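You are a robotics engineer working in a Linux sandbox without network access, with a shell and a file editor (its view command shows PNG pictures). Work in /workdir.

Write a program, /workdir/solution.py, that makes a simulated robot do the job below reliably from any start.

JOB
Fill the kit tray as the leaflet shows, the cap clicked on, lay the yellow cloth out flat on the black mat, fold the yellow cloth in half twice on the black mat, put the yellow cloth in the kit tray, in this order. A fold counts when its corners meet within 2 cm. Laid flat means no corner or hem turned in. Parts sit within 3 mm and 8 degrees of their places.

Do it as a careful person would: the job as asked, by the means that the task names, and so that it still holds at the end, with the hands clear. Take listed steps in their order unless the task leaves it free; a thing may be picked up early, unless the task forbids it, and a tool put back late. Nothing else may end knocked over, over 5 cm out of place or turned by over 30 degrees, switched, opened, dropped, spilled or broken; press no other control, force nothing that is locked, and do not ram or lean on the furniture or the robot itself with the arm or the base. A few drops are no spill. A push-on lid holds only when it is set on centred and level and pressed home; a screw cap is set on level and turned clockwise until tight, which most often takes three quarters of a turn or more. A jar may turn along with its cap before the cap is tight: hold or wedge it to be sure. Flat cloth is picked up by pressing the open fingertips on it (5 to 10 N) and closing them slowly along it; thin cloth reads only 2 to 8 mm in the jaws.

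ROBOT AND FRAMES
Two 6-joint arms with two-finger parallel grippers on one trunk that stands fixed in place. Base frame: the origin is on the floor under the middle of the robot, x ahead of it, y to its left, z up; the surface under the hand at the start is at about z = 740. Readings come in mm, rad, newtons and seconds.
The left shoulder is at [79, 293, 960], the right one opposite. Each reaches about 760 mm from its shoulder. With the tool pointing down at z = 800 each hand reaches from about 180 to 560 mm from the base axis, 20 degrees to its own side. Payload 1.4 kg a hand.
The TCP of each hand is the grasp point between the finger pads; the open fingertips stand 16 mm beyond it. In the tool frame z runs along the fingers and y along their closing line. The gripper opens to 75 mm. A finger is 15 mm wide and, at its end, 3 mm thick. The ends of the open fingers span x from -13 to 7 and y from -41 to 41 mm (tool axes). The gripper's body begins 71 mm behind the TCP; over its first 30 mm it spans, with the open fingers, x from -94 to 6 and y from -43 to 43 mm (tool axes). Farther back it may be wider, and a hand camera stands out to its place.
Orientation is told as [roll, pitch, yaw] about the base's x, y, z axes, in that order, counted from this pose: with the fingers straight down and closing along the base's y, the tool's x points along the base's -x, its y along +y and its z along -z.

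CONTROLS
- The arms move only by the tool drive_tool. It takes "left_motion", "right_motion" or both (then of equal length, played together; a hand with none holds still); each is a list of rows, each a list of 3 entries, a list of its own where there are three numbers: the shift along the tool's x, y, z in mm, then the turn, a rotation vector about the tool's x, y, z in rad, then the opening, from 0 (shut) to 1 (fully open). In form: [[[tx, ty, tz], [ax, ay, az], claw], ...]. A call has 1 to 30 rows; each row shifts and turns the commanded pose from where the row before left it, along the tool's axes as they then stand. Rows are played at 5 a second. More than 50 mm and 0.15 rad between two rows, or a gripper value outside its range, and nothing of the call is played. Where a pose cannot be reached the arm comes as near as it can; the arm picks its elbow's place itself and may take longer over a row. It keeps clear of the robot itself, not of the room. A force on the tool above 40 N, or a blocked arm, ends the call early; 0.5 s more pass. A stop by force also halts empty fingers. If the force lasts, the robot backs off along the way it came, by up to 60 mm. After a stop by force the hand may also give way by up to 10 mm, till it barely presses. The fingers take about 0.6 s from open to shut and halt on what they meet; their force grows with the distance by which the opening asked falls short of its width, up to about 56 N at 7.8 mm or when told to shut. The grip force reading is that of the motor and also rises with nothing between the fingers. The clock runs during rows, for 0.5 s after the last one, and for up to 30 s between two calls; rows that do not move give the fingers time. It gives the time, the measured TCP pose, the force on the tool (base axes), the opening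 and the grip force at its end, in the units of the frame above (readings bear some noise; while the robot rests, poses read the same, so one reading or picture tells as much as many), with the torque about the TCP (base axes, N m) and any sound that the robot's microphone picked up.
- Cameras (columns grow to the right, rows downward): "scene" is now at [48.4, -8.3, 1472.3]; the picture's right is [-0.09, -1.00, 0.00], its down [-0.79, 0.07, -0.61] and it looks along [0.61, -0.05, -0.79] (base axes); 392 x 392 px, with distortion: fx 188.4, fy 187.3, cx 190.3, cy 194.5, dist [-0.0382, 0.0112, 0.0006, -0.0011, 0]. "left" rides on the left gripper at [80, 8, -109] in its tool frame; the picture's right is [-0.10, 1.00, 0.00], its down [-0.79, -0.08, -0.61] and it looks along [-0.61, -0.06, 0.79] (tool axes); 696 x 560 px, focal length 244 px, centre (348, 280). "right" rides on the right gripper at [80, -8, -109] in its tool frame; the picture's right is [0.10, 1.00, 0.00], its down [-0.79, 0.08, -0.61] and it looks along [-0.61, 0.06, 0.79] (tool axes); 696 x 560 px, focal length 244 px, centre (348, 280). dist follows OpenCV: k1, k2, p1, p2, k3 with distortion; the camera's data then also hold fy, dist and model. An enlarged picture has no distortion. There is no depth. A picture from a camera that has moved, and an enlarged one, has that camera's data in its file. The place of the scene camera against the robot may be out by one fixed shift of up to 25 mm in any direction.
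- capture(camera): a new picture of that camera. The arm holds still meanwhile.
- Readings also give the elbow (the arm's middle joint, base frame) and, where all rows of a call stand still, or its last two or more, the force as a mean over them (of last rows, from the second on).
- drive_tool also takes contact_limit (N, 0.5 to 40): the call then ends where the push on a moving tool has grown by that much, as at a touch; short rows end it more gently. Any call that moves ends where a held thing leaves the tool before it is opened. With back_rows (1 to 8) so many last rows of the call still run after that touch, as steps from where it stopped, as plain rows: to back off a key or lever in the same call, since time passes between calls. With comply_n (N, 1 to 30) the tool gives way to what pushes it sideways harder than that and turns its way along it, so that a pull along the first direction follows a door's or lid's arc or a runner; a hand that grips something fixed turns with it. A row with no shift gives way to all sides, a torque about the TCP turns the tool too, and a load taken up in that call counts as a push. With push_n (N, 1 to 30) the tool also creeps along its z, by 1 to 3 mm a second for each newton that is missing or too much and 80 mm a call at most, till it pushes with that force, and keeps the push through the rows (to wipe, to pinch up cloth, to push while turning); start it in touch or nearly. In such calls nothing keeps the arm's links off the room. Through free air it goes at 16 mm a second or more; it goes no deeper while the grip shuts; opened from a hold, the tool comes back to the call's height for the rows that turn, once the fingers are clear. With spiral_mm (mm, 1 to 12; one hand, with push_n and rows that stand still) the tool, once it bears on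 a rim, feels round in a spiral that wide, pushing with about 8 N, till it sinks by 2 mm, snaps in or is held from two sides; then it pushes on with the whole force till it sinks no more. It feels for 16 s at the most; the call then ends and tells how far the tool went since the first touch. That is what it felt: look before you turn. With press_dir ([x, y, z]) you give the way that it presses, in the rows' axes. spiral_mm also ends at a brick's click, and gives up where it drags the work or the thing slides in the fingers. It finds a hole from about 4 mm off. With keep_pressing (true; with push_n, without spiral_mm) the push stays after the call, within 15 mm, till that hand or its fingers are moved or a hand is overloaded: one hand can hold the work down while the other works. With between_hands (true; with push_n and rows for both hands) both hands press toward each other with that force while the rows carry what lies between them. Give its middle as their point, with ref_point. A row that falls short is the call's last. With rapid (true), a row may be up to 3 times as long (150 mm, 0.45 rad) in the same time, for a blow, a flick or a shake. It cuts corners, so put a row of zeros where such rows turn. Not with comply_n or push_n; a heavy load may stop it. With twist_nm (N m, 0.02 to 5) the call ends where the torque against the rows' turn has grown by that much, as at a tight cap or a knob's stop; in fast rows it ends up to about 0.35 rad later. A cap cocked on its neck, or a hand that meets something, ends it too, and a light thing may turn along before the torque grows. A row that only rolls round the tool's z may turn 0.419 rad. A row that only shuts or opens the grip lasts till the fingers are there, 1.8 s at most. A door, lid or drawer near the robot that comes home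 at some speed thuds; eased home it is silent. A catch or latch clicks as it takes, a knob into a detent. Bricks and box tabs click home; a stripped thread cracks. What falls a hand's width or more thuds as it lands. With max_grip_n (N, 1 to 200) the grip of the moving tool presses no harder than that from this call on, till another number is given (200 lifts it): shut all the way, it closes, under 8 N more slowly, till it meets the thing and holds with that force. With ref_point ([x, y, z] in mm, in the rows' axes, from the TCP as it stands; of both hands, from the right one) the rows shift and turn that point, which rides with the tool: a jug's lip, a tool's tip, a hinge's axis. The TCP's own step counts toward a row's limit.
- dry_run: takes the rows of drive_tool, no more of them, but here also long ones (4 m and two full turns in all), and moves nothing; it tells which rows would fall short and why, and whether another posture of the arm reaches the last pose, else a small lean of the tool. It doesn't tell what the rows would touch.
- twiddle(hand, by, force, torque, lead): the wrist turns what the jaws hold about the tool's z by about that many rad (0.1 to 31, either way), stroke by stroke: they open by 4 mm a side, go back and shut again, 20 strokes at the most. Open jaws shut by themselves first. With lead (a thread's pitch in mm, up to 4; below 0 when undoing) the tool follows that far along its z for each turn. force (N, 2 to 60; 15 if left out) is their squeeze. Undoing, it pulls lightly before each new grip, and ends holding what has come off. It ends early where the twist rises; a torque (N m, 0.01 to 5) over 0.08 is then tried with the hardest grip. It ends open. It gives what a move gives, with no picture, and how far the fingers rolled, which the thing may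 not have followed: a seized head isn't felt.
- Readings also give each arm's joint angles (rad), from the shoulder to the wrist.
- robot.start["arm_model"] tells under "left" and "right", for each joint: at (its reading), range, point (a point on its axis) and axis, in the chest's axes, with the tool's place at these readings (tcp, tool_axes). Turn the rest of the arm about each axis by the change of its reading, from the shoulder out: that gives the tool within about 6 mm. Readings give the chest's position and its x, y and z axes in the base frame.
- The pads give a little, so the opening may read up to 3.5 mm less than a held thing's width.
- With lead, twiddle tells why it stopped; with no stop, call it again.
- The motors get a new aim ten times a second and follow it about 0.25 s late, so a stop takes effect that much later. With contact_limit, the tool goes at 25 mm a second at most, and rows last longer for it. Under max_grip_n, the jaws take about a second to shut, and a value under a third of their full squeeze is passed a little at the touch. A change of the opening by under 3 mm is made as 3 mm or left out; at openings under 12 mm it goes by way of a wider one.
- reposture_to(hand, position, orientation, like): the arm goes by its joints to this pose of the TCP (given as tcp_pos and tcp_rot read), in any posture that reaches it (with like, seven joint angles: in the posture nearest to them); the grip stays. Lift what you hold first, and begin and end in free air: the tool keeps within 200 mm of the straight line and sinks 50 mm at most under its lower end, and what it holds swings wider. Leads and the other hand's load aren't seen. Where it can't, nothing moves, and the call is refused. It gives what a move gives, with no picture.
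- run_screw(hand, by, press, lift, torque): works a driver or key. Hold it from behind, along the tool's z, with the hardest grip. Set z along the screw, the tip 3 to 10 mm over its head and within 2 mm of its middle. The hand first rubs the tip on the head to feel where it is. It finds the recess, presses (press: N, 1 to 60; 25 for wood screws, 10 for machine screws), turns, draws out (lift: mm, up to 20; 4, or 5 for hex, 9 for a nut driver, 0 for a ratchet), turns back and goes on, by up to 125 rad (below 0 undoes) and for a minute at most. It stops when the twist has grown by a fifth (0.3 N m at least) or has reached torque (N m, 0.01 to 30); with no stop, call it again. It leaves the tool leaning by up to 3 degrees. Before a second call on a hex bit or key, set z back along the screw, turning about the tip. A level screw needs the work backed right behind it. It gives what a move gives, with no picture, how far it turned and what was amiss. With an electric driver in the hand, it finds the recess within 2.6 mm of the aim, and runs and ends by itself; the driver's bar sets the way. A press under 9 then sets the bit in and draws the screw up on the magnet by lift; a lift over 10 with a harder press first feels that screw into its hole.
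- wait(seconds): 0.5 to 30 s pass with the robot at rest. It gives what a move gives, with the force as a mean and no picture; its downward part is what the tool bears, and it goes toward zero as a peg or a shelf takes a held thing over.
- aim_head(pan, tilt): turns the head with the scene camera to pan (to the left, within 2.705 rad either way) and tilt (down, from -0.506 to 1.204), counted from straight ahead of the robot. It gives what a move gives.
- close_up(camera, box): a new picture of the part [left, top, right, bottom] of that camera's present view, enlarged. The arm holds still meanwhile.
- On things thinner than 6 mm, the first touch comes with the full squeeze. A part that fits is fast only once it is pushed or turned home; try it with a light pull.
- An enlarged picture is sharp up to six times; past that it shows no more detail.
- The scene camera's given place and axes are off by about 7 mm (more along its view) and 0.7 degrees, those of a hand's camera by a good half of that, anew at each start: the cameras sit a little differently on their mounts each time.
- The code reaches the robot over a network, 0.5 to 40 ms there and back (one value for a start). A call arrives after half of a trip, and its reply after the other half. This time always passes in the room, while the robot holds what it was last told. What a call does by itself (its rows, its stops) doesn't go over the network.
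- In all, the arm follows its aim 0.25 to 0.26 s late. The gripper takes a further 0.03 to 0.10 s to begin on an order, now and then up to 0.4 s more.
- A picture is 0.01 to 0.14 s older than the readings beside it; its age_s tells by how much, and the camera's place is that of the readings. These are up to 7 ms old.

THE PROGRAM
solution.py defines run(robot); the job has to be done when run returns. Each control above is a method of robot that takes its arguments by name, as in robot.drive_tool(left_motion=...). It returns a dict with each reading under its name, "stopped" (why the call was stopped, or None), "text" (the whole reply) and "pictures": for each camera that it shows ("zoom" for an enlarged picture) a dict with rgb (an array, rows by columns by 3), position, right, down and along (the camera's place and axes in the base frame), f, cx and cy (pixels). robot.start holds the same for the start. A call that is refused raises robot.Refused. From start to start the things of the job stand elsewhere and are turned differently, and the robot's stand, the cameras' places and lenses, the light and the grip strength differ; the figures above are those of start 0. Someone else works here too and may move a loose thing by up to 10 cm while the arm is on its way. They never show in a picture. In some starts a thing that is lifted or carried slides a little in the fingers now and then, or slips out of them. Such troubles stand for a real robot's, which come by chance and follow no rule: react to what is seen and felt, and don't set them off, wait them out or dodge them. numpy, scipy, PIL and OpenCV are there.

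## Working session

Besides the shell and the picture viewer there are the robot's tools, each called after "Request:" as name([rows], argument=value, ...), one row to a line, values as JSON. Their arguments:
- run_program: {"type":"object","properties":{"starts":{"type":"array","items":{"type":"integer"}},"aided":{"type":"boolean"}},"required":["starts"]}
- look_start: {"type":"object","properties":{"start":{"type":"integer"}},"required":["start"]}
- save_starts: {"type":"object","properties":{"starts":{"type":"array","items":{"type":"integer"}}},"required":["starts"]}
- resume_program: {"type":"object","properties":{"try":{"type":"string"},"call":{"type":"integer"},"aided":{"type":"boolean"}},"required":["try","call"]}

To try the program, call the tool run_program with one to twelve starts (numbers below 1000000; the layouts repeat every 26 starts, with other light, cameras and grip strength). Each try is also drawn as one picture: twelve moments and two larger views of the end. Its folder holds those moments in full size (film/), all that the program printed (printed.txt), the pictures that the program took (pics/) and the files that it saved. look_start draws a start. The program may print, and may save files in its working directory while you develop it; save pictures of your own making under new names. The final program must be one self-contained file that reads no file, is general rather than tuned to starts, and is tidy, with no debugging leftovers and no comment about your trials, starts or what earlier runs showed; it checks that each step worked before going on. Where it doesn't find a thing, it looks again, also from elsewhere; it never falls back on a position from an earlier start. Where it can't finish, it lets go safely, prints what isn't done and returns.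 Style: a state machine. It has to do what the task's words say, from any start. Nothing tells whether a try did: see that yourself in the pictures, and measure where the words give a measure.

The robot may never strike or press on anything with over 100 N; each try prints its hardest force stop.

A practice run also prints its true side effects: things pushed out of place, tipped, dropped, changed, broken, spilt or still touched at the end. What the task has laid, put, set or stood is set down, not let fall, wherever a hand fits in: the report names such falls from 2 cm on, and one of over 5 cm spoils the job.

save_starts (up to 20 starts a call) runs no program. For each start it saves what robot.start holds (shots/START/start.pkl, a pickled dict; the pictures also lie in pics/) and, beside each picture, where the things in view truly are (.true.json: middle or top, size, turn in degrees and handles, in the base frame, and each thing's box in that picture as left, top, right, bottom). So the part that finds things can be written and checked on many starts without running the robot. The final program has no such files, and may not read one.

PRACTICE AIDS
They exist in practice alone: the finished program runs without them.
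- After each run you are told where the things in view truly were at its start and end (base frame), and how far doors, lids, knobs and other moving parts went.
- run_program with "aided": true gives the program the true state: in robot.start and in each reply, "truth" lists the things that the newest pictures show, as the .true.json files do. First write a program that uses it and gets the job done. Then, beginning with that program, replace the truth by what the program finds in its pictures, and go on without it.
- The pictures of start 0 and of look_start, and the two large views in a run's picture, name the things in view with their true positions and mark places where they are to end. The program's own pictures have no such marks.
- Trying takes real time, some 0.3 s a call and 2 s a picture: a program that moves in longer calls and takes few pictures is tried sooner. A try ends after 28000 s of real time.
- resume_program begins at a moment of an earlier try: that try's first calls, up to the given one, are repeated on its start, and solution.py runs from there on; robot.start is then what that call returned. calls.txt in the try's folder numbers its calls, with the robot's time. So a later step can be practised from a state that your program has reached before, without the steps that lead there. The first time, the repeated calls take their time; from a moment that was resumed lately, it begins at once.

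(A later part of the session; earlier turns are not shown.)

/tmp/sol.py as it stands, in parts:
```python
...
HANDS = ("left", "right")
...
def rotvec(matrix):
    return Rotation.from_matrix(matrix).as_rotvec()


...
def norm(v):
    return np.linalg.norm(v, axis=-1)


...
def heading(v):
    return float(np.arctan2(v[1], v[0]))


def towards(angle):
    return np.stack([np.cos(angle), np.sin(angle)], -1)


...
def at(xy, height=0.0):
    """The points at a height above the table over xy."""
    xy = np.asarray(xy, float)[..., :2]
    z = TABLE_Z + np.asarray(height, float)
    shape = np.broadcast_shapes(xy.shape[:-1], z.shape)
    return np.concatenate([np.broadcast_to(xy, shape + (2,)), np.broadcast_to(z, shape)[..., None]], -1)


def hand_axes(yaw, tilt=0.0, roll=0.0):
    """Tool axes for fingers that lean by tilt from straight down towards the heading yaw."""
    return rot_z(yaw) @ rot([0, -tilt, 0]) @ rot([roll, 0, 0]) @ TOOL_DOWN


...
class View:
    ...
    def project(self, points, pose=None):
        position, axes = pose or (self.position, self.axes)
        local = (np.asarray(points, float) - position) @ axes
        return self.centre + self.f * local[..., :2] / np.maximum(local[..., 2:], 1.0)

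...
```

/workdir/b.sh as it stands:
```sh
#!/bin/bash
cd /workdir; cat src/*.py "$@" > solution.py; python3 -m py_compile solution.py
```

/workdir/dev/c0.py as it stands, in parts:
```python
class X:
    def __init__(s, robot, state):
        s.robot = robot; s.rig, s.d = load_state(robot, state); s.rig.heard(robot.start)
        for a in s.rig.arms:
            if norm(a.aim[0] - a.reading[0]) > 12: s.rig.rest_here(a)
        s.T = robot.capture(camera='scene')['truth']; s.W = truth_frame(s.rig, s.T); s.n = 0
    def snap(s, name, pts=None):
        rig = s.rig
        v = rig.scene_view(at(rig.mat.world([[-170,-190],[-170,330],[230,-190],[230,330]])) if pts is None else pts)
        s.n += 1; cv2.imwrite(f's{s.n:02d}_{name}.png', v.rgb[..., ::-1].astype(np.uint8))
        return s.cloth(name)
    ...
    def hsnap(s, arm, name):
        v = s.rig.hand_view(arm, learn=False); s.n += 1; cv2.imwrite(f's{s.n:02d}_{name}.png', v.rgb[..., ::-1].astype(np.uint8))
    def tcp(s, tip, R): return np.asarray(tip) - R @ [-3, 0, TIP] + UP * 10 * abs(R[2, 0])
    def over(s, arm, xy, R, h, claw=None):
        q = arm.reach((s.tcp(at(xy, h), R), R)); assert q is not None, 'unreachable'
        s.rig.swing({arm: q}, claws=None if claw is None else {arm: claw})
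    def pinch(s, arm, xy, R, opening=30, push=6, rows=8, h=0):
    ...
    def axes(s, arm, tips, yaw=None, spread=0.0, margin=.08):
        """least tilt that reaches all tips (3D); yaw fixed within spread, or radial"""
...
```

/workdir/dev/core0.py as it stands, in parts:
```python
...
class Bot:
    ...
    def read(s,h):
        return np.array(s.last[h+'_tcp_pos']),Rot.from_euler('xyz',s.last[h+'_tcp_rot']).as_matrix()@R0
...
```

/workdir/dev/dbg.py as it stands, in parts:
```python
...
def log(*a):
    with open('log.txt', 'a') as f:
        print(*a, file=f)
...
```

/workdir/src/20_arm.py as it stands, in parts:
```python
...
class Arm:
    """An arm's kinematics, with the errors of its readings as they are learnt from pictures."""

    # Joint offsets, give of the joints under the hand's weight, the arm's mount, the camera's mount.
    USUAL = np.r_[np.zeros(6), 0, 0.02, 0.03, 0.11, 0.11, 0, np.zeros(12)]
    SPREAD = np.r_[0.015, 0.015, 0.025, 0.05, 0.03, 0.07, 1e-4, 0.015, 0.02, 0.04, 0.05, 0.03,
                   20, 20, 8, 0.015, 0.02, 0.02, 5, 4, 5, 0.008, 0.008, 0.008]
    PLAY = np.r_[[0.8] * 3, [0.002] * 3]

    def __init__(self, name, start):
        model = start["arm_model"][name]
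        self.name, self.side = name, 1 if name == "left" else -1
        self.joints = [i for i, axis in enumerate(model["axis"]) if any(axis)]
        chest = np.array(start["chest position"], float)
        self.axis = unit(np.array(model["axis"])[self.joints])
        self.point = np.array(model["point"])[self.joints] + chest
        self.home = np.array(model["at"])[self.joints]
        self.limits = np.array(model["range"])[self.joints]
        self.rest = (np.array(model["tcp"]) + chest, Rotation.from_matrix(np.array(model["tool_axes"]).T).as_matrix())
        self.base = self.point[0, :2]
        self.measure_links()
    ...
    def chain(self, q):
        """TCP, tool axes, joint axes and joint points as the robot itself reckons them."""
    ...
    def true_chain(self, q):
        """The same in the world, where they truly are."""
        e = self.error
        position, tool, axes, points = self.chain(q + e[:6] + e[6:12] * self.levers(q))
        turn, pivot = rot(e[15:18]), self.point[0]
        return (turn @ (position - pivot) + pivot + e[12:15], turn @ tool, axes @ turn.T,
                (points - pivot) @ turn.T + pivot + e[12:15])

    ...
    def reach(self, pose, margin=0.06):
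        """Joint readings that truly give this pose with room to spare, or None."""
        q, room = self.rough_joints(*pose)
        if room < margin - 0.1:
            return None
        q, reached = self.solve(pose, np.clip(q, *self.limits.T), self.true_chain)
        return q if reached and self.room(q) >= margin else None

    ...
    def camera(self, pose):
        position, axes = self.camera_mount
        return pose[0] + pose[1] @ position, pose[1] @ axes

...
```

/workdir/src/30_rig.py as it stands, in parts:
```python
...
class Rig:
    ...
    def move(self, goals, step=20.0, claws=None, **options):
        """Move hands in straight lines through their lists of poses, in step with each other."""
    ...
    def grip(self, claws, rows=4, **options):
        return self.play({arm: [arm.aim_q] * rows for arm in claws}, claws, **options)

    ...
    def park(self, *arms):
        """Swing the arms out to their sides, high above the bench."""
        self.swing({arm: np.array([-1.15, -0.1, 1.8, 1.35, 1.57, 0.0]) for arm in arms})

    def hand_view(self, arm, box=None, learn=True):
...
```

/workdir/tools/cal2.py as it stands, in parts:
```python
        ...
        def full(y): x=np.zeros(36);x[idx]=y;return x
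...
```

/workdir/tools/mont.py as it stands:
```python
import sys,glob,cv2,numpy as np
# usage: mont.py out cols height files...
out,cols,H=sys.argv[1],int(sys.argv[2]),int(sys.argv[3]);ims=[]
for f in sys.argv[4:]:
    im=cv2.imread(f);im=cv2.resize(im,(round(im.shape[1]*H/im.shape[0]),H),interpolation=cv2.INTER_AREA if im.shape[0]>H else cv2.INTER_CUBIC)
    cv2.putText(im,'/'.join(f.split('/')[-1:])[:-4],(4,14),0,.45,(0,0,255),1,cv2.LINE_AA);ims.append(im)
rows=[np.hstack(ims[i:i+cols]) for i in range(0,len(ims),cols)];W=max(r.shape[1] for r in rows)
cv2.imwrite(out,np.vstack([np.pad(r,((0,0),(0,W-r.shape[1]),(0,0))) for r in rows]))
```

Request:
resume_program(try="runs/011_start14", call=83, aided=true)

```text
start 14: the program ran to its end; ended at 136 s after 15 calls; force stops 0; side effects: none; picture: runs/012_start14/film.png
truly, at the start (base frame, mm): screen spray middle [640.0, -219.0, 784.0], turned -47.0 degrees; dust brush middle [585.0, -173.0, 776.0], turned 101.0 degrees; swab tube middle [591.0, -88.0, 773.0], turned 122.0 degrees; spray cap middle [489.0, -113.0, 753.0], turned 57.0 degrees; yellow cloth middle [362.0, 198.0, 759.0], its own corners [[320.0, 298.0, 741.0], [368.0, 220.0, 741.0], [449.0, 172.0, 757.0], [278.0, 156.0, 741.0]], 30% lying open; black mat top [422.0, -135.0, 740.0], turned -90.0 degrees; kit tray top [545.0, 154.0, 744.0], turned -90.0 degrees; kit tray middle [545.0, 185.0, 755.0], turned -90.0 degrees; thumb nut middle [555.0, -355.0, 745.0], turned -90.0 degrees; thumb nut middle [607.0, -355.0, 745.0], turned -90.0 degrees; face plate middle [635.0, -470.0, 755.0], turned -90.0 degrees; panel rest middle [635.0, -470.0, 746.0], turned -90.0 degrees
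truly, at the end (base frame, mm): screen spray middle [640.0, -219.0, 784.0], turned -47.0 degrees; dust brush middle [585.0, -173.0, 776.0], turned 101.0 degrees; swab tube middle [591.0, -88.0, 773.0], turned 122.0 degrees; spray cap middle [360.0, -435.0, 753.0], turned 42.0 degrees; yellow cloth middle [391.0, -95.0, 749.0], its own corners [[427.0, -33.0, 741.0], [406.0, -234.0, 753.0], [446.0, -40.0, 741.0], [295.0, 41.0, 743.0]], 55% lying open; black mat top [422.0, -135.0, 740.0], turned -90.0 degrees; kit tray top [545.0, 154.0, 744.0], turned -90.0 degrees
```

```bash
cd /workdir; cat runs/012_start14/log.txt; python3 tools/mont.py view/a.png 3 440 runs/012_start14/s0*.png
```

```text
hang corners [[500, -16, 911], [482, -125, 844], [462, -12, 957], [465, -81, 1117]] sides [129. 161. 174. 219.] {'top_z': 1147.0, 'lies_open': 0.15}
touch corners [[554, -140, 870], [509, -249, 807], [518, -120, 912], [500, -185, 1077]] sides [134. 167. 178. 219.] {'top_z': 1107.0, 'lies_open': 0.16}
half corners [[461, -63, 741], [483, -213, 750], [466, -58, 741], [415, -94, 887]] sides [152. 156. 159. 156.] {'top_z': 911.0, 'lies_open': 0.26}
laid corners [[438, -14, 741], [401, -210, 754], [450, -21, 741], [296, 8, 743]] sides [200. 196. 157. 144.] {'top_z': 773.0, 'lies_open': 0.46}
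end corners [[425, -10, 741], [404, -211, 753], [444, -17, 741], [293, 64, 743]] sides [202. 198. 171. 151.] {'top_z': 771.0, 'lies_open': 0.55}
```

View /workdir/view/a.png

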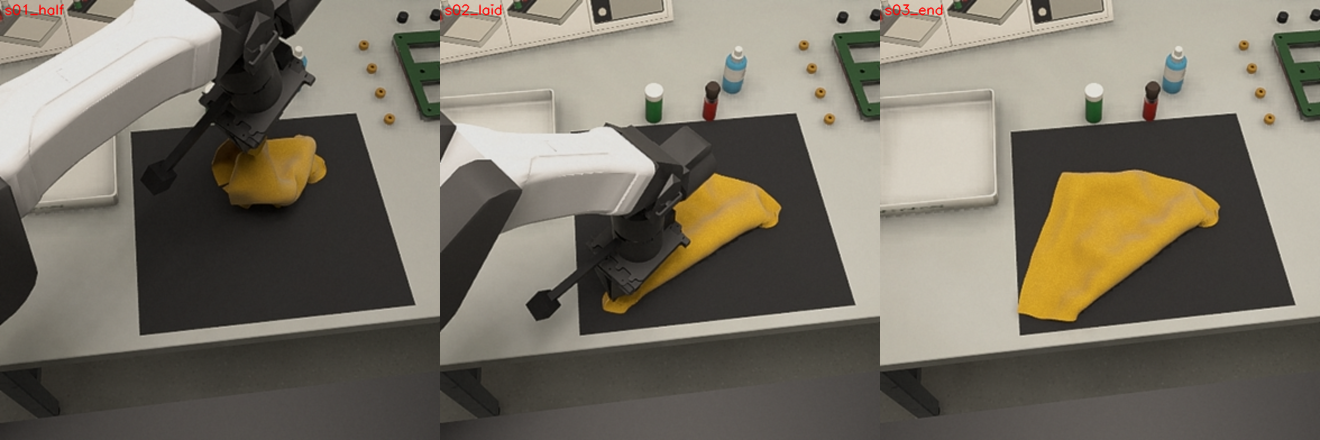

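```bash
cd /workdir; cat > dev/c1.py <<'E'
def run(robot):
    x = X(robot, '/workdir/runs/009_start14/state.pkl'); rig = x.rig; a = rig.right; rig.left.claw = .5
    x.over(a, [300, -130], hand_axes(.3, -.25), 170); x.hsnap(a, 'h')
    v = rig.hand_view(a, learn=False); p = v.project(at([[293, 64], [404, -211], [500, -20], [330,-20]])); lo, hi = p.min(0) - 20, p.max(0) + 20
    v = rig.hand_view(a, np.r_[lo, hi], learn=False); cv2.imwrite('s05_zoom.png', v.rgb[..., ::-1].astype(np.uint8))
    v0 = rig.hand_view(a, learn=False); p = v0.project(at([310, 30]))
    v = rig.hand_view(a, np.r_[p - [70, 56], p + [70, 56]], learn=False); cv2.imwrite('s06_zoom.png', v.rgb[..., ::-1].astype(np.uint8))
    rig.park(a); x.snap('z', at([[293, 64], [404, -211], [500, -20], [330,-20]]))
E
./b.sh dev/dbg.py dev/c0.py dev/c1.py
```

```text
(no output)
```

Request:
resume_program(try="runs/012_start14", call=98, aided=true)

```text
start 14: the program ran to its end; ended at 143 s after 10 calls; force stops 0; side effects: none; picture: runs/013_start14/film.png
truly, at the start (base frame, mm): screen spray middle [640.0, -219.0, 784.0], turned -47.0 degrees; dust brush middle [585.0, -173.0, 776.0], turned 101.0 degrees; swab tube middle [591.0, -88.0, 773.0], turned 122.0 degrees; spray cap middle [489.0, -113.0, 753.0], turned 57.0 degrees; yellow cloth middle [362.0, 198.0, 759.0], its own corners [[320.0, 298.0, 741.0], [368.0, 220.0, 741.0], [449.0, 172.0, 757.0], [278.0, 156.0, 741.0]], 30% lying open; black mat top [422.0, -135.0, 740.0], turned -90.0 degrees; kit tray top [545.0, 154.0, 744.0], turned -90.0 degrees; kit tray middle [545.0, 185.0, 755.0], turned -90.0 degrees; thumb nut middle [555.0, -355.0, 745.0], turned -90.0 degrees; thumb nut middle [607.0, -355.0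, 745.0], turned -90.0 degrees; face plate middle [635.0, -470.0, 755.0], turned -90.0 degrees; panel rest middle [635.0, -470.0, 746.0], turned -90.0 degrees
truly, at the end (base frame, mm): screen spray middle [640.0, -219.0, 784.0], turned -47.0 degrees; dust brush middle [585.0, -173.0, 776.0], turned 101.0 degrees; swab tube middle [591.0, -88.0, 773.0], turned 122.0 degrees; spray cap middle [360.0, -435.0, 753.0], turned 42.0 degrees; yellow cloth middle [391.0, -95.0, 749.0], its own corners [[427.0, -33.0, 741.0], [406.0, -234.0, 753.0], [446.0, -40.0, 741.0], [295.0, 41.0, 743.0]], 55% lying open; black mat top [422.0, -135.0, 740.0], turned -90.0 degrees; kit tray top [545.0, 154.0, 744.0], turned -90.0 degrees
```

```bash
cd /workdir; python3 tools/mont.py view/a.png 2 560 runs/013_start14/s0*.png
```

```text
(no output)
```

View /workdir/view/a.png

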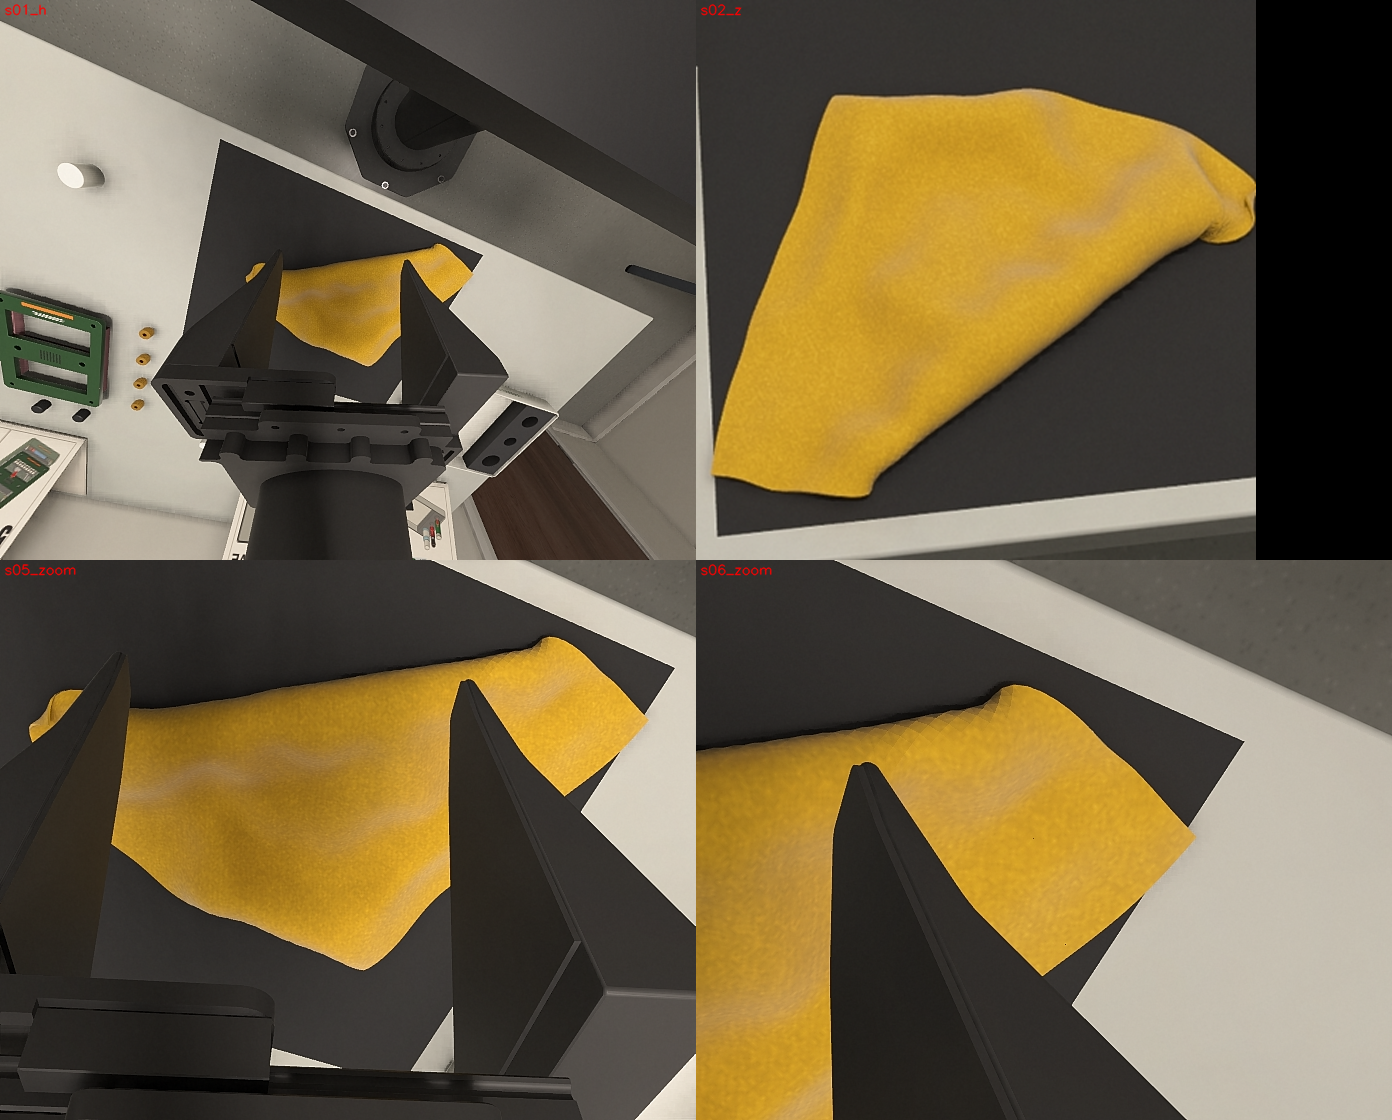

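```bash
cd /workdir; cat >> dev/c0.py <<'E'
    def take(s, arm, xy, yaw=None, spread=.3, **kw):
        R = s.axes(arm, [at(xy, 0), at(xy, 70)], yaw, spread)
        s.over(arm, xy, R, 70, claw=kw.get('opening', 30) / 75); s.pinch(arm, xy, R, **kw); return R
    def go2(s, L, Rr, step=20, **kw):
        goals = {}
        for arm, tips in ((s.rig.left, L), (s.rig.right, Rr)):
            goals[arm] = [(s.tcp(t, R), R) for t in tips for R in [s.axes(arm, t, spread=.3)]]
        ok = s.rig.move(goals, step=step, **kw)
        log(' go2', ok, s.rig.reply['stopped'], [(a.gap, a.force, norm(a.reading[0] - a.aim[0]).round(1)) for a in s.rig.arms])
E
cat > dev/c1.py <<'E'
def run(robot):
    x = X(robot, '/workdir/runs/009_start14/state.pkl'); rig = x.rig; l, r = rig.arms; l.claw = .5
    x.take(r, [480, -32]); x.take(l, [302, 46])
    x.go2([at([302, 46], 60), at([480, 0], 270)], [at([480, -32], 60), at([480, -195], 270)]); x.snap('up')
    x.go2([at([520, -30], 230), at([310, -30], 20), at([290, -30], 6)], [at([520, -225], 230), at([310, -225], 20), at([290, -225], 6)]); x.snap('laid')
    rig.grip({l: .45, r: .45}); x.go2([at([290, -30], 90)], [at([290, -225], 90)]); rig.park(l, r); x.snap('end')
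E
./b.sh dev/dbg.py dev/c0.py dev/c1.py
```

```text
(no output)
```

Request:
resume_program(try="runs/012_start14", call=98, aided=true)

```text
start 14: the program ran to its end; ended at 182 s after 32 calls; force stops 0; side effects: none; picture: runs/014_start14/film.png
truly, at the start (base frame, mm): screen spray middle [640.0, -219.0, 784.0], turned -47.0 degrees; dust brush middle [585.0, -173.0, 776.0], turned 101.0 degrees; swab tube middle [591.0, -88.0, 773.0], turned 122.0 degrees; spray cap middle [489.0, -113.0, 753.0], turned 57.0 degrees; yellow cloth middle [362.0, 198.0, 759.0], its own corners [[320.0, 298.0, 741.0], [368.0, 220.0, 741.0], [449.0, 172.0, 757.0], [278.0, 156.0, 741.0]], 30% lying open; black mat top [422.0, -135.0, 740.0], turned -90.0 degrees; kit tray top [545.0, 154.0, 744.0], turned -90.0 degrees; kit tray middle [545.0, 185.0, 755.0], turned -90.0 degrees; thumb nut middle [555.0, -355.0, 745.0], turned -90.0 degrees; thumb nut middle [607.0, -355.0, 745.0], turned -90.0 degrees; face plate middle [635.0, -470.0, 755.0], turned -90.0 degrees; panel rest middle [635.0, -470.0, 746.0], turned -90.0 degrees
truly, at the end (base frame, mm): screen spray middle [640.0, -219.0, 784.0], turned -47.0 degrees; dust brush middle [585.0, -173.0, 776.0], turned 101.0 degrees; swab tube middle [591.0, -88.0, 773.0], turned 122.0 degrees; spray cap middle [360.0, -435.0, 753.0], turned 42.0 degrees; yellow cloth middle [350.0, -213.0, 750.0], its own corners [[416.0, -151.0, 741.0], [348.0, -256.0, 741.0], [268.0, -238.0, 743.0], [424.0, -248.0, 749.0]], 39% lying open; black mat top [422.0, -135.0, 740.0], turned -90.0 degrees; kit tray top [545.0, 154.0, 744.0], turned -90.0 degrees
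```

```bash
cd /workdir; d=$(ls -d runs/* | tail -1); cat $d/log.txt; python3 tools/mont.py view/a.png 3 440 $d/s0*.png
```

```text
 pressed tip [481.61 -31.11 744.03] want [480, -32] [-1.4 -0.3  4.1] None 3]
 closed 14.0 [481.78 -28.92 746.17] [2.2 0.2 0.1] 0.7 stopped in row 4 (right hand): the held thing left the tool; the commanded pose is now the measured one
 pressed tip [356.25 109.97 832.21] want [302, 46] [-2.5  1.8  0.1] None 3]
 closed 0.0 [358.96 107.89 810.32] [-0.8  0.8  1.8] 38.6 None
 go2 True None [(0.0, array([-8.8,  5.8, -5.6]), np.float64(5.2)), (2.4, array([5.2, 1.5, 0.4]), np.float64(9.7))]
up corners [[482, -143, 741], [449, -244, 840], [450, -191, 986], [464, -189, 816]] sides [145. 155. 171.  90.] {'top_z': 1020.0, 'lies_open': 0.16}
 go2 True None [(0.0, array([ 4. , -3.7,  2.5]), np.float64(5.1)), (2.4, array([ 3.6, -0.2,  7. ]), np.float64(11.8))]
laid corners [[422, -130, 741], [353, -236, 749], [271, -222, 755], [435, -224, 749]] sides [127.  83. 164.  95.] {'top_z': 773.0, 'lies_open': 0.34}
 go2 True None [(34.0, array([ 1.3, -1.8, -1.7]), np.float64(15.0)), (33.4, array([ 0.6,  0.1, -1.9]), np.float64(7.8))]
end corners [[414, -128, 741], [346, -233, 741], [266, -215, 743], [422, -225, 749]] sides [125.  82. 156.  98.] {'top_z': 784.0, 'lies_open': 0.39}
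```

```bash
cd /workdir; d=runs/014_start14; tail -34 $d/calls.txt | head -24| cut -c1-200; ls $d/film; python3 tools/mont.py view/a.png 4 300 $d/film/*
```

```text
97 136.4 s close_up
98 136.4 s capture
99 136.5 s capture
100 141.7 s drive_tool
101 142.8 s drive_tool
102 143.6 s drive_tool
103 144.3 s drive_tool
104 145.0 s drive_tool
105 145.8 s drive_tool
106 146.5 s drive_tool
107 147.6 s drive_tool
108 149.2 s drive_tool
109 151.3 s drive_tool
110 155.6 s drive_tool
111 156.3 s drive_tool
112 157.1 s drive_tool
113 157.8 s drive_tool
114 158.5 s drive_tool
115 159.3 s drive_tool
116 160.0 s drive_tool
117 161.2 s drive_tool
118 161.9 s drive_tool
119 164.2 s drive_tool
120 168.6 s drive_tool
00_136s.png
01_136s.png
02_136s.png
03_136s.png
04_144s.png
05_156s.png
06_164s.png
07_169s.png
08_174s.png
09_174s.png
10_182s.png
11_182s.png
```

View /workdir/runs/014_start14/film.png

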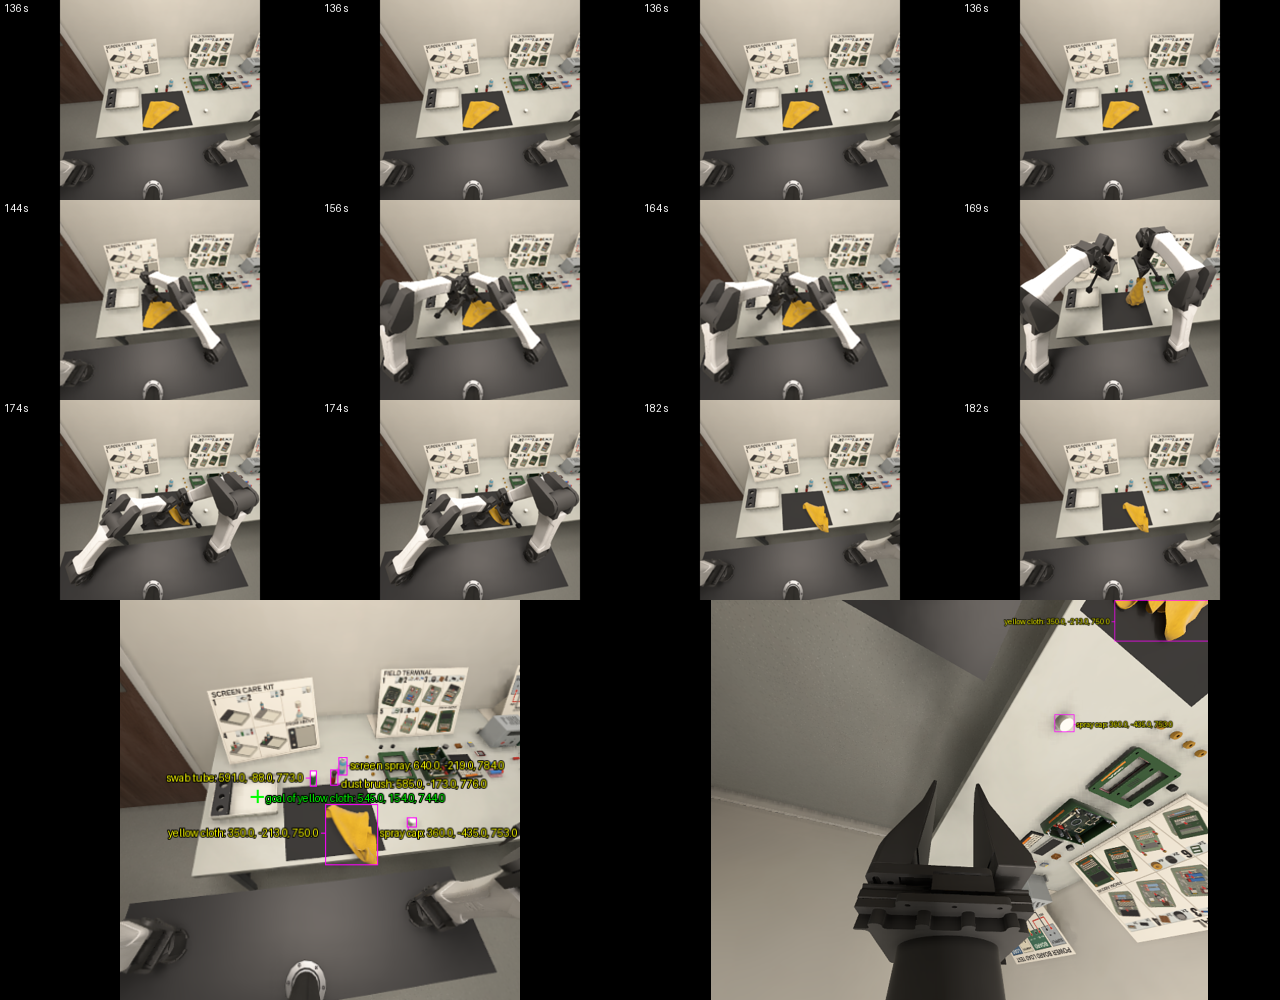

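```bash
cd /workdir; cat >> dev/dbg.py <<'E'
class Spy:
    """logs every call with whatever its reply says beyond the readings"""
    def __init__(s, robot): s._r = robot; s.start = robot.start; s.Refused = robot.Refused; s.n = 0; s.truth = None
    def __getattr__(s, name):
        fn = getattr(s._r, name)
        def call(**kw):
            rep = fn(**kw); s.n += 1
            keys = ('clock', 'left_', 'right_', 'chest', 'head pan', 'truth')
            txt = ' | '.join(l for l in rep.get('text', '').split('\n') if l.strip() and not l.startswith(keys))
            a = {k: (len(v) if k.endswith('motion') else v) for k, v in kw.items() if k != 'press_dir'}
            with open('spy.txt', 'a') as f:
                print(s.n, rep.get('clock'), name, a, rep.get('stopped') or '', txt[:600] if name not in ('capture', 'close_up') else '', [rep.get(h + k) for h in HANDS if h + '_motion' in kw for k in ('_tcp_pos', '_finger_gap', '_contact_force')], file=f)
            return rep
        return call
E
sed -i 's/s.robot = robot; s.rig, s.d = load_state/robot = Spy(robot); s.robot = robot; s.rig, s.d = load_state/' dev/c0.py
cat > dev/c1.py <<'E'
def dry(x, poses):
    m = {}
    for arm, pose in poses.items():
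        q = arm.reach(pose); p, R = arm.chain(q)[:2]; p0, R0 = arm.command
        m[arm.name + '_motion'] = [[(R0.T @ (p - p0)).tolist(), rotvec(R0.T @ R).tolist(), arm.claw]]
    t = time.time(); r = x.robot.dry_run(**m); log(time.time() - t, r.keys(), r['text'])
def run(robot):
    x = X(robot, '/workdir/runs/009_start14/state.pkl'); rig = x.rig; l, r = rig.arms; l.claw = .5
    x.over(l, [380, 200], hand_axes(0, .1), 100); x.over(r, [380, -200], hand_axes(0, .1), 100)
    for d in (200, 160, 140, 120, 100):
        dry(x, {l: (at([380, d / 2], 100), hand_axes(0, .1)), r: (at([380, -d / 2], 100), hand_axes(0, .1))})
    dry(x, {l: (at([302, 46], 86), hand_axes(-.8, 0)), r: (at([480, -32], 16), hand_axes(.56, .1))})
    x.over(r, [480, -32], hand_axes(.56, .1), 40);x.over(l, [302, 46], hand_axes(-.8, 0), 70)
E
./b.sh dev/dbg.py dev/c0.py dev/c1.py
```

```text
(no output)
```

Request:
resume_program(try="runs/012_start14", call=98, aided=true)

```text
start 14: the program ran to its end; ended at 146 s after 11 calls; force stops 0; side effects: none; picture: runs/015_start14/film.png
truly, at the start (base frame, mm): screen spray middle [640.0, -219.0, 784.0], turned -47.0 degrees; dust brush middle [585.0, -173.0, 776.0], turned 101.0 degrees; swab tube middle [591.0, -88.0, 773.0], turned 122.0 degrees; spray cap middle [489.0, -113.0, 753.0], turned 57.0 degrees; yellow cloth middle [362.0, 198.0, 759.0], its own corners [[320.0, 298.0, 741.0], [368.0, 220.0, 741.0], [449.0, 172.0, 757.0], [278.0, 156.0, 741.0]], 30% lying open; black mat top [422.0, -135.0, 740.0], turned -90.0 degrees; kit tray top [545.0, 154.0, 744.0], turned -90.0 degrees; kit tray middle [545.0, 185.0, 755.0], turned -90.0 degrees; thumb nut middle [555.0, -355.0, 745.0], turned -90.0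 degrees; thumb nut middle [607.0, -355.0, 745.0], turned -90.0 degrees; face plate middle [635.0, -470.0, 755.0], turned -90.0 degrees; panel rest middle [635.0, -470.0, 746.0], turned -90.0 degrees
truly, at the end (base frame, mm): screen spray middle [640.0, -219.0, 784.0], turned -47.0 degrees; dust brush middle [585.0, -173.0, 776.0], turned 101.0 degrees; spray cap middle [360.0, -435.0, 753.0], turned 42.0 degrees; yellow cloth middle [391.0, -95.0, 749.0], its own corners [[427.0, -33.0, 741.0], [406.0, -234.0, 753.0], [446.0, -40.0, 741.0], [295.0, 41.0, 743.0]], 55% lying open; black mat top [422.0, -135.0, 740.0], turned -90.0 degrees; kit tray top [545.0, 154.0, 744.0], turned -90.0 degrees; kit tray middle [545.0, 185.0, 755.0], turned -90.0 degrees; care kit leaflet middle [855.0, 77.0, 873.0], turned -81.0 degrees; face plate middle [635.0, -470.0, 755.0], turned -90.0 degrees; panel rest middle [635.0, -470.0, 746.0], turned -90.0 degrees
```

```bash
cd /workdir; d=$(ls -d runs/* | tail -1); cat $d/log.txt; cat $d/spy.txt | tail -4
```

```text
0.08645939826965332 dict_keys(['stopped', 'text', 'every row is in reach', 'truth', 'pictures']) every row is in reach
0.08166790008544922 dict_keys(['stopped', 'text', 'every row is in reach', 'truth', 'pictures']) every row is in reach
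0.0875394344329834 dict_keys(['stopped', 'text', 'every row is in reach', 'truth', 'pictures']) every row is in reach
0.1278078556060791 dict_keys(['stopped', 'text', 'left hand would fall short', 'right hand would fall short', 'truth', 'pictures']) left hand would fall short: row 1 (row 1: the arm would meet the other arm; short by 13.0 mm and 0.0 rad; another posture of the arm reaches the last pose)
right hand would fall short: row 1 (row 1: the arm would meet the other arm; short by 13.0 mm and 0.0 rad; another posture of the arm reaches the last pose)
0.15596318244934082 dict_keys(['stopped', 'text', 'left hand would fall short', 'right hand would fall short', 'truth', 'pictures']) left hand would fall short: row 1 (row 1: the arm would meet the other arm; short by 31.0 mm and 0.0 rad; another posture of the arm reaches the last pose)
right hand would fall short: row 1 (row 1: the arm would meet the other arm; short by 28.0 mm and 0.0 rad; another posture of the arm reaches the last pose)
0.1605217456817627 dict_keys(['stopped', 'text', 'left hand would fall short', 'right hand would fall short', 'truth', 'pictures']) left hand would fall short: row 1 (row 1: the arm would meet the other arm; short by 23.0 mm and 0.105 rad; another posture of the arm reaches the last pose)
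right hand would fall short: row 1 (row 1: the arm would meet the other arm; short by 25.0 mm and 0.07 rad; another posture of the arm reaches the last pose)
8 None dry_run {'left_motion': 1, 'right_motion': 1}  left hand would fall short: row 1 (row 1: the arm would meet the other arm; short by 31.0 mm and 0.0 rad; another posture of the arm reaches the last pose) | right hand would fall short: row 1 (row 1: the arm would meet the other arm; short by 28.0 mm and 0.0 rad; another posture of the arm reaches the last pose) [None, None, None, None, None, None]
9 None dry_run {'left_motion': 1, 'right_motion': 1}  left hand would fall short: row 1 (row 1: the arm would meet the other arm; short by 23.0 mm and 0.105 rad; another posture of the arm reaches the last pose) | right hand would fall short: row 1 (row 1: the arm would meet the other arm; short by 25.0 mm and 0.07 rad; another posture of the arm reaches the last pose) [None, None, None, None, None, None]
10 144.9 drive_tool {'right_motion': 6}  right joints allow a turn about the tool's z of: [2.269, -1.92] [[477.0, -53.7, 790.6], 75.0, [-8.8, -5.1, 0.3]]
11 146.4 drive_tool {'left_motion': 7}  left hand out of reach, approached as far as the arm can: row 5 (row 5: the arm would meet the other arm; short by 3.0 mm and 0.017 rad) | left joints allow a turn about the tool's z of: [0.0, -1.92] [[336.5, 61.1, 835.8], 37.1, [-4.2, 3.3, 0.2]]
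```

```bash
cd /workdir; python3 - <<'E'
import re
s=open('src/20_arm.py').read()
s=s.replace('''    PLAY = np.r_[[0.8] * 3, [0.002] * 3]
''','''    PLAY = np.r_[[0.8] * 3, [0.002] * 3]
    # Balls (x, y, z, radius in the tool's axes) that cover the hand behind its fingertips, and its camera.
    HAND = np.array([[-20, -20, -45, 26], [-20, 20, -45, 26], [-18, -24, -88, 30], [-18, 24, -88, 30],
                     [-68, -24, -88, 30], [-68, 24, -88, 30], [-44, 0, -130, 38], [-44, 0, -170, 38],
                     [10, 0, -135, 16], [45, 0, -125, 16], [86, 0, -116, 26]], float)
''')
s+='''
    def balls(self, q):
        """Centres and radii of balls that cover the arm."""
        position, tool, _, points = self.true_chain(q)
        links = np.vstack([np.linspace(points[1], points[2], 5), np.linspace(points[2], points[3], 7)[1:], points[4]])
        return (np.vstack([links, position + self.HAND[:, :3] @ tool.T, position]),
                np.r_[np.full(len(links), 42.0), self.HAND[:, 3], 25])
'''
open('src/20_arm.py','w').write(s)
E
cat > dev/c1.py <<'E'
def dry(x, qs):
    m = {}
    for arm, q in qs.items():
        p, R = arm.chain(q)[:2]; p0, R0 = arm.command
        m[arm.name + '_motion'] = [[(R0.T @ (p - p0)).tolist(), rotvec(R0.T @ R).tolist(), arm.claw]]
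    return x.robot._r.dry_run(**m)['text']
def run(robot):
    x = X(robot, '/workdir/runs/009_start14/state.pkl'); rig = x.rig; l, r = rig.arms; l.claw = .5
    x.over(l, [380, 200], hand_axes(0, .1), 100, claw=.4); x.over(r, [380, -200], hand_axes(0, .1), 100, claw=.4)
    g = np.random.default_rng(0); out = []
    while len(out) < 250:
        c = g.uniform([280, -220], [560, 200]); d = towards(np.pi / 2 + g.uniform(-1.2, 1.2)) * g.uniform(50, 130); qs = {}
        for a in (l, r):
            xy = c + d * a.side; qs[a] = a.reach((at(xy, g.uniform(15, 60)), hand_axes(heading(xy - a.base) + g.uniform(-1.6, 1.6), g.uniform(-.1, .7))))
        if any(q is None for q in qs.values()): continue
        (p1, r1), (p2, r2) = l.balls(qs[l]), r.balls(qs[r]); D = norm(p1[:, None] - p2) - r1[:, None] - r2
        if not -25 < D.min() < 60: continue
        out.append((qs[l], qs[r], dry(x, qs))); log(round(D.min()), np.unravel_index(D.argmin(), D.shape), out[-1][2].split('\n')[0][30:130])
    pickle.dump(out, open('dry.pkl', 'wb'))
E
./b.sh dev/dbg.py dev/c0.py dev/c1.py
```

```text
(no output)
```

Request:
resume_program(try="runs/012_start14", call=98)

```text
start 14: the program crashed; ended at 136 s after 1 calls; force stops 0; side effects: none; picture: runs/016_start14/film.png
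truly, at the start (base frame, mm): screen spray middle [640.0, -219.0, 784.0], turned -47.0 degrees; dust brush middle [585.0, -173.0, 776.0], turned 101.0 degrees; swab tube middle [591.0, -88.0, 773.0], turned 122.0 degrees; spray cap middle [489.0, -113.0, 753.0], turned 57.0 degrees; yellow cloth middle [362.0, 198.0, 759.0], its own corners [[320.0, 298.0, 741.0], [368.0, 220.0, 741.0], [449.0, 172.0, 757.0], [278.0, 156.0, 741.0]], 30% lying open; black mat top [422.0, -135.0, 740.0], turned -90.0 degrees; kit tray top [545.0, 154.0, 744.0], turned -90.0 degrees; kit tray middle [545.0, 185.0, 755.0], turned -90.0 degrees; thumb nut middle [555.0, -355.0, 745.0], turned -90.0 degrees; thumb nut middle [607.0, -355.0, 745.0], turned -90.0 degrees; face plate middle [635.0, -470.0, 755.0], turned -90.0 degrees; panel rest middle [635.0, -470.0, 746.0], turned -90.0 degrees
truly, at the end (base frame, mm): screen spray middle [640.0, -219.0, 784.0], turned -47.0 degrees; dust brush middle [585.0, -173.0, 776.0], turned 101.0 degrees; swab tube middle [591.0, -88.0, 773.0], turned 122.0 degrees; spray cap middle [360.0, -435.0, 753.0], turned 42.0 degrees; yellow cloth middle [391.0, -95.0, 749.0], its own corners [[427.0, -33.0, 741.0], [406.0, -234.0, 753.0], [446.0, -40.0, 741.0], [295.0, 41.0, 743.0]], 55% lying open; black mat top [422.0, -135.0, 740.0], turned -90.0 degrees; kit tray top [545.0, 154.0, 744.0], turned -90.0 degrees
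Traceback (most recent call last):
  File "solution.py", line 902, in run
    x = X(robot, '/workdir/runs/009_start14/state.pkl'); rig = x.rig; l, r = rig.arms; l.claw = .5
  File "solution.py", line 843, in __init__
    s.T = robot.capture(camera='scene')['truth']; s.W = truth_frame(s.rig, s.T); s.n = 0
          ~~~~~~~~~~~~~~~~~~~~~~~~~~~~~^^^^^^^^^
KeyError: 'truth'
```

```bash
cd /workdir; d=$(ls -d runs/* | tail -1); cat $d/printed.txt | tail -5; sed 's/np.int64//g' $d/log.txt | sort -n | awk '{m=($0 ~ /other arm/)?"M":(($0 ~ /short/)?"s":"."); printf "%s%s%s ", $1, m, (m=="M" && $1>10)?$2$3$4:""}'
```

```text
    x = X(robot, '/workdir/runs/009_start14/state.pkl'); rig = x.rig; l, r = rig.arms; l.claw = .5
  File "solution.py", line 843, in __init__
    s.T = robot.capture(camera='scene')['truth']; s.W = truth_frame(s.rig, s.T); s.n = 0
          ~~~~~~~~~~~~~~~~~~~~~~~~~~~~~^^^^^^^^^
KeyError: 'truth'sed: can't read runs/016_start14/log.txt: No such file or directory
```

Request:
resume_program(try="runs/012_start14", call=98, aided=true)

```text
start 14: the program ran to its end; ended at 152 s after 253 calls; force stops 0; side effects: none; picture: runs/017_start14/film.png
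truly, at the start (base frame, mm): screen spray middle [640.0, -219.0, 784.0], turned -47.0 degrees; dust brush middle [585.0, -173.0, 776.0], turned 101.0 degrees; swab tube middle [591.0, -88.0, 773.0], turned 122.0 degrees; spray cap middle [489.0, -113.0, 753.0], turned 57.0 degrees; yellow cloth middle [362.0, 198.0, 759.0], its own corners [[320.0, 298.0, 741.0], [368.0, 220.0, 741.0], [449.0, 172.0, 757.0], [278.0, 156.0, 741.0]], 30% lying open; black mat top [422.0, -135.0, 740.0], turned -90.0 degrees; kit tray top [545.0, 154.0, 744.0], turned -90.0 degrees; kit tray middle [545.0, 185.0, 755.0], turned -90.0 degrees; thumb nut middle [555.0, -355.0, 745.0], turned -90.0 degrees; thumb nut middle [607.0, -355.0, 745.0], turned -90.0 degrees; face plate middle [635.0, -470.0, 755.0], turned -90.0 degrees; panel rest middle [635.0, -470.0, 746.0], turned -90.0 degrees
truly, at the end (base frame, mm): screen spray middle [640.0, -219.0, 784.0], turned -47.0 degrees; dust brush middle [585.0, -173.0, 776.0], turned 101.0 degrees; swab tube middle [591.0, -88.0, 773.0], turned 122.0 degrees; spray cap middle [360.0, -435.0, 753.0], turned 42.0 degrees; yellow cloth middle [391.0, -95.0, 749.0], its own corners [[427.0, -33.0, 741.0], [406.0, -234.0, 753.0], [446.0, -40.0, 741.0], [295.0, 41.0, 743.0]], 55% lying open; black mat top [422.0, -135.0, 740.0], turned -90.0 degrees; kit tray top [545.0, 154.0, 744.0], turned -90.0 degrees; kit tray middle [545.0, 185.0, 755.0], turned -90.0 degrees; thumb nut middle [555.0, -355.0, 745.0], turned -90.0 degrees; thumb nut middle [607.0, -355.0, 745.0], turned -90.0 degrees; face plate middle [635.0, -470.0, 755.0], turned -90.0 degrees; panel rest middle [635.0, -470.0, 746.0], turned -90.0 degrees
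```

```bash
cd /workdir; d=$(ls -d runs/* | tail -1); cat $d/printed.txt | tail -5; sed 's/np.int64//g' $d/log.txt | sort -n | awk '{m=($0 ~ /other arm/)?"M":(($0 ~ /short/)?"s":"."); printf "%s%s%s ", $1, m, (m=="M" && $1>10)?$2$3$4:""}'
```

```text
-25M -24M -24. -24M -24M -24M -24. -24M -24. -24M -23M -23M -23. -23. -22. -22M -21M -21. -21M -21M -21. -21s -20M -20M -19. -18M -18s -18s -17M -17M -16M -16M -16M -15M -15M -15. -15. -14M -13M -13. -13M -12M -12M -11M -11M -9M -9. -9M -8. -8. -7M -7. -7. -7M -6. -6s -6. -6. -6s -6. -5M -5M -4M -4M -4M -2M -2s -2. -2. -2s -1M -1. -1s -1M 0M 0. 1. 1M 1. 2M 2M 2. 2M 3. 3. 4M 4. 5. 5s 5s 7M 8. 8. 8. 9M 9M 9. 9. 9. 10M 10. 10. 10. 11M((11),(11))w 11. 12. 13. 13. 14. 14. 14s 14. 14M((17),(22))w 15. 16M((11),(11))w 16. 16. 17M((11),(11))w 17s 17. 17. 18. 18M((11),(11))w 18. 18. 18. 18. 19. 20M((11),(11))w 20. 21M((16),(17))w 22s 22. 23. 23. 24. 24M((11),(19))w 24s 25. 25. 25. 25. 25M((17),(17))ow 26. 26. 26. 26. 27. 27. 27. 27M((22),(16))w 27. 28. 28. 29. 29. 29. 30. 30s 30. 30. 31. 31. 31. 32. 32s 33s 33s 33s 34. 34. 34. 34. 34. 35. 35s 36. 36. 36. 36. 36. 36. 36. 37. 37. 37. 37. 37. 37. 37. 37. 37. 38. 38. 39. 39. 40. 40. 41s 43. 43. 43. 44. 44. 45s 45. 46s 46. 46s 47. 48s 48s 48. 49. 49. 49. 50. 50. 50. 50. 51. 51. 52. 52. 52. 52. 53s 53. 53. 53. 54s 54. 54. 55. 55. 55. 56. 56. 56. 57. 57. 57. 57s 58s 58. 58. 59. 59. 60. 60. 
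```

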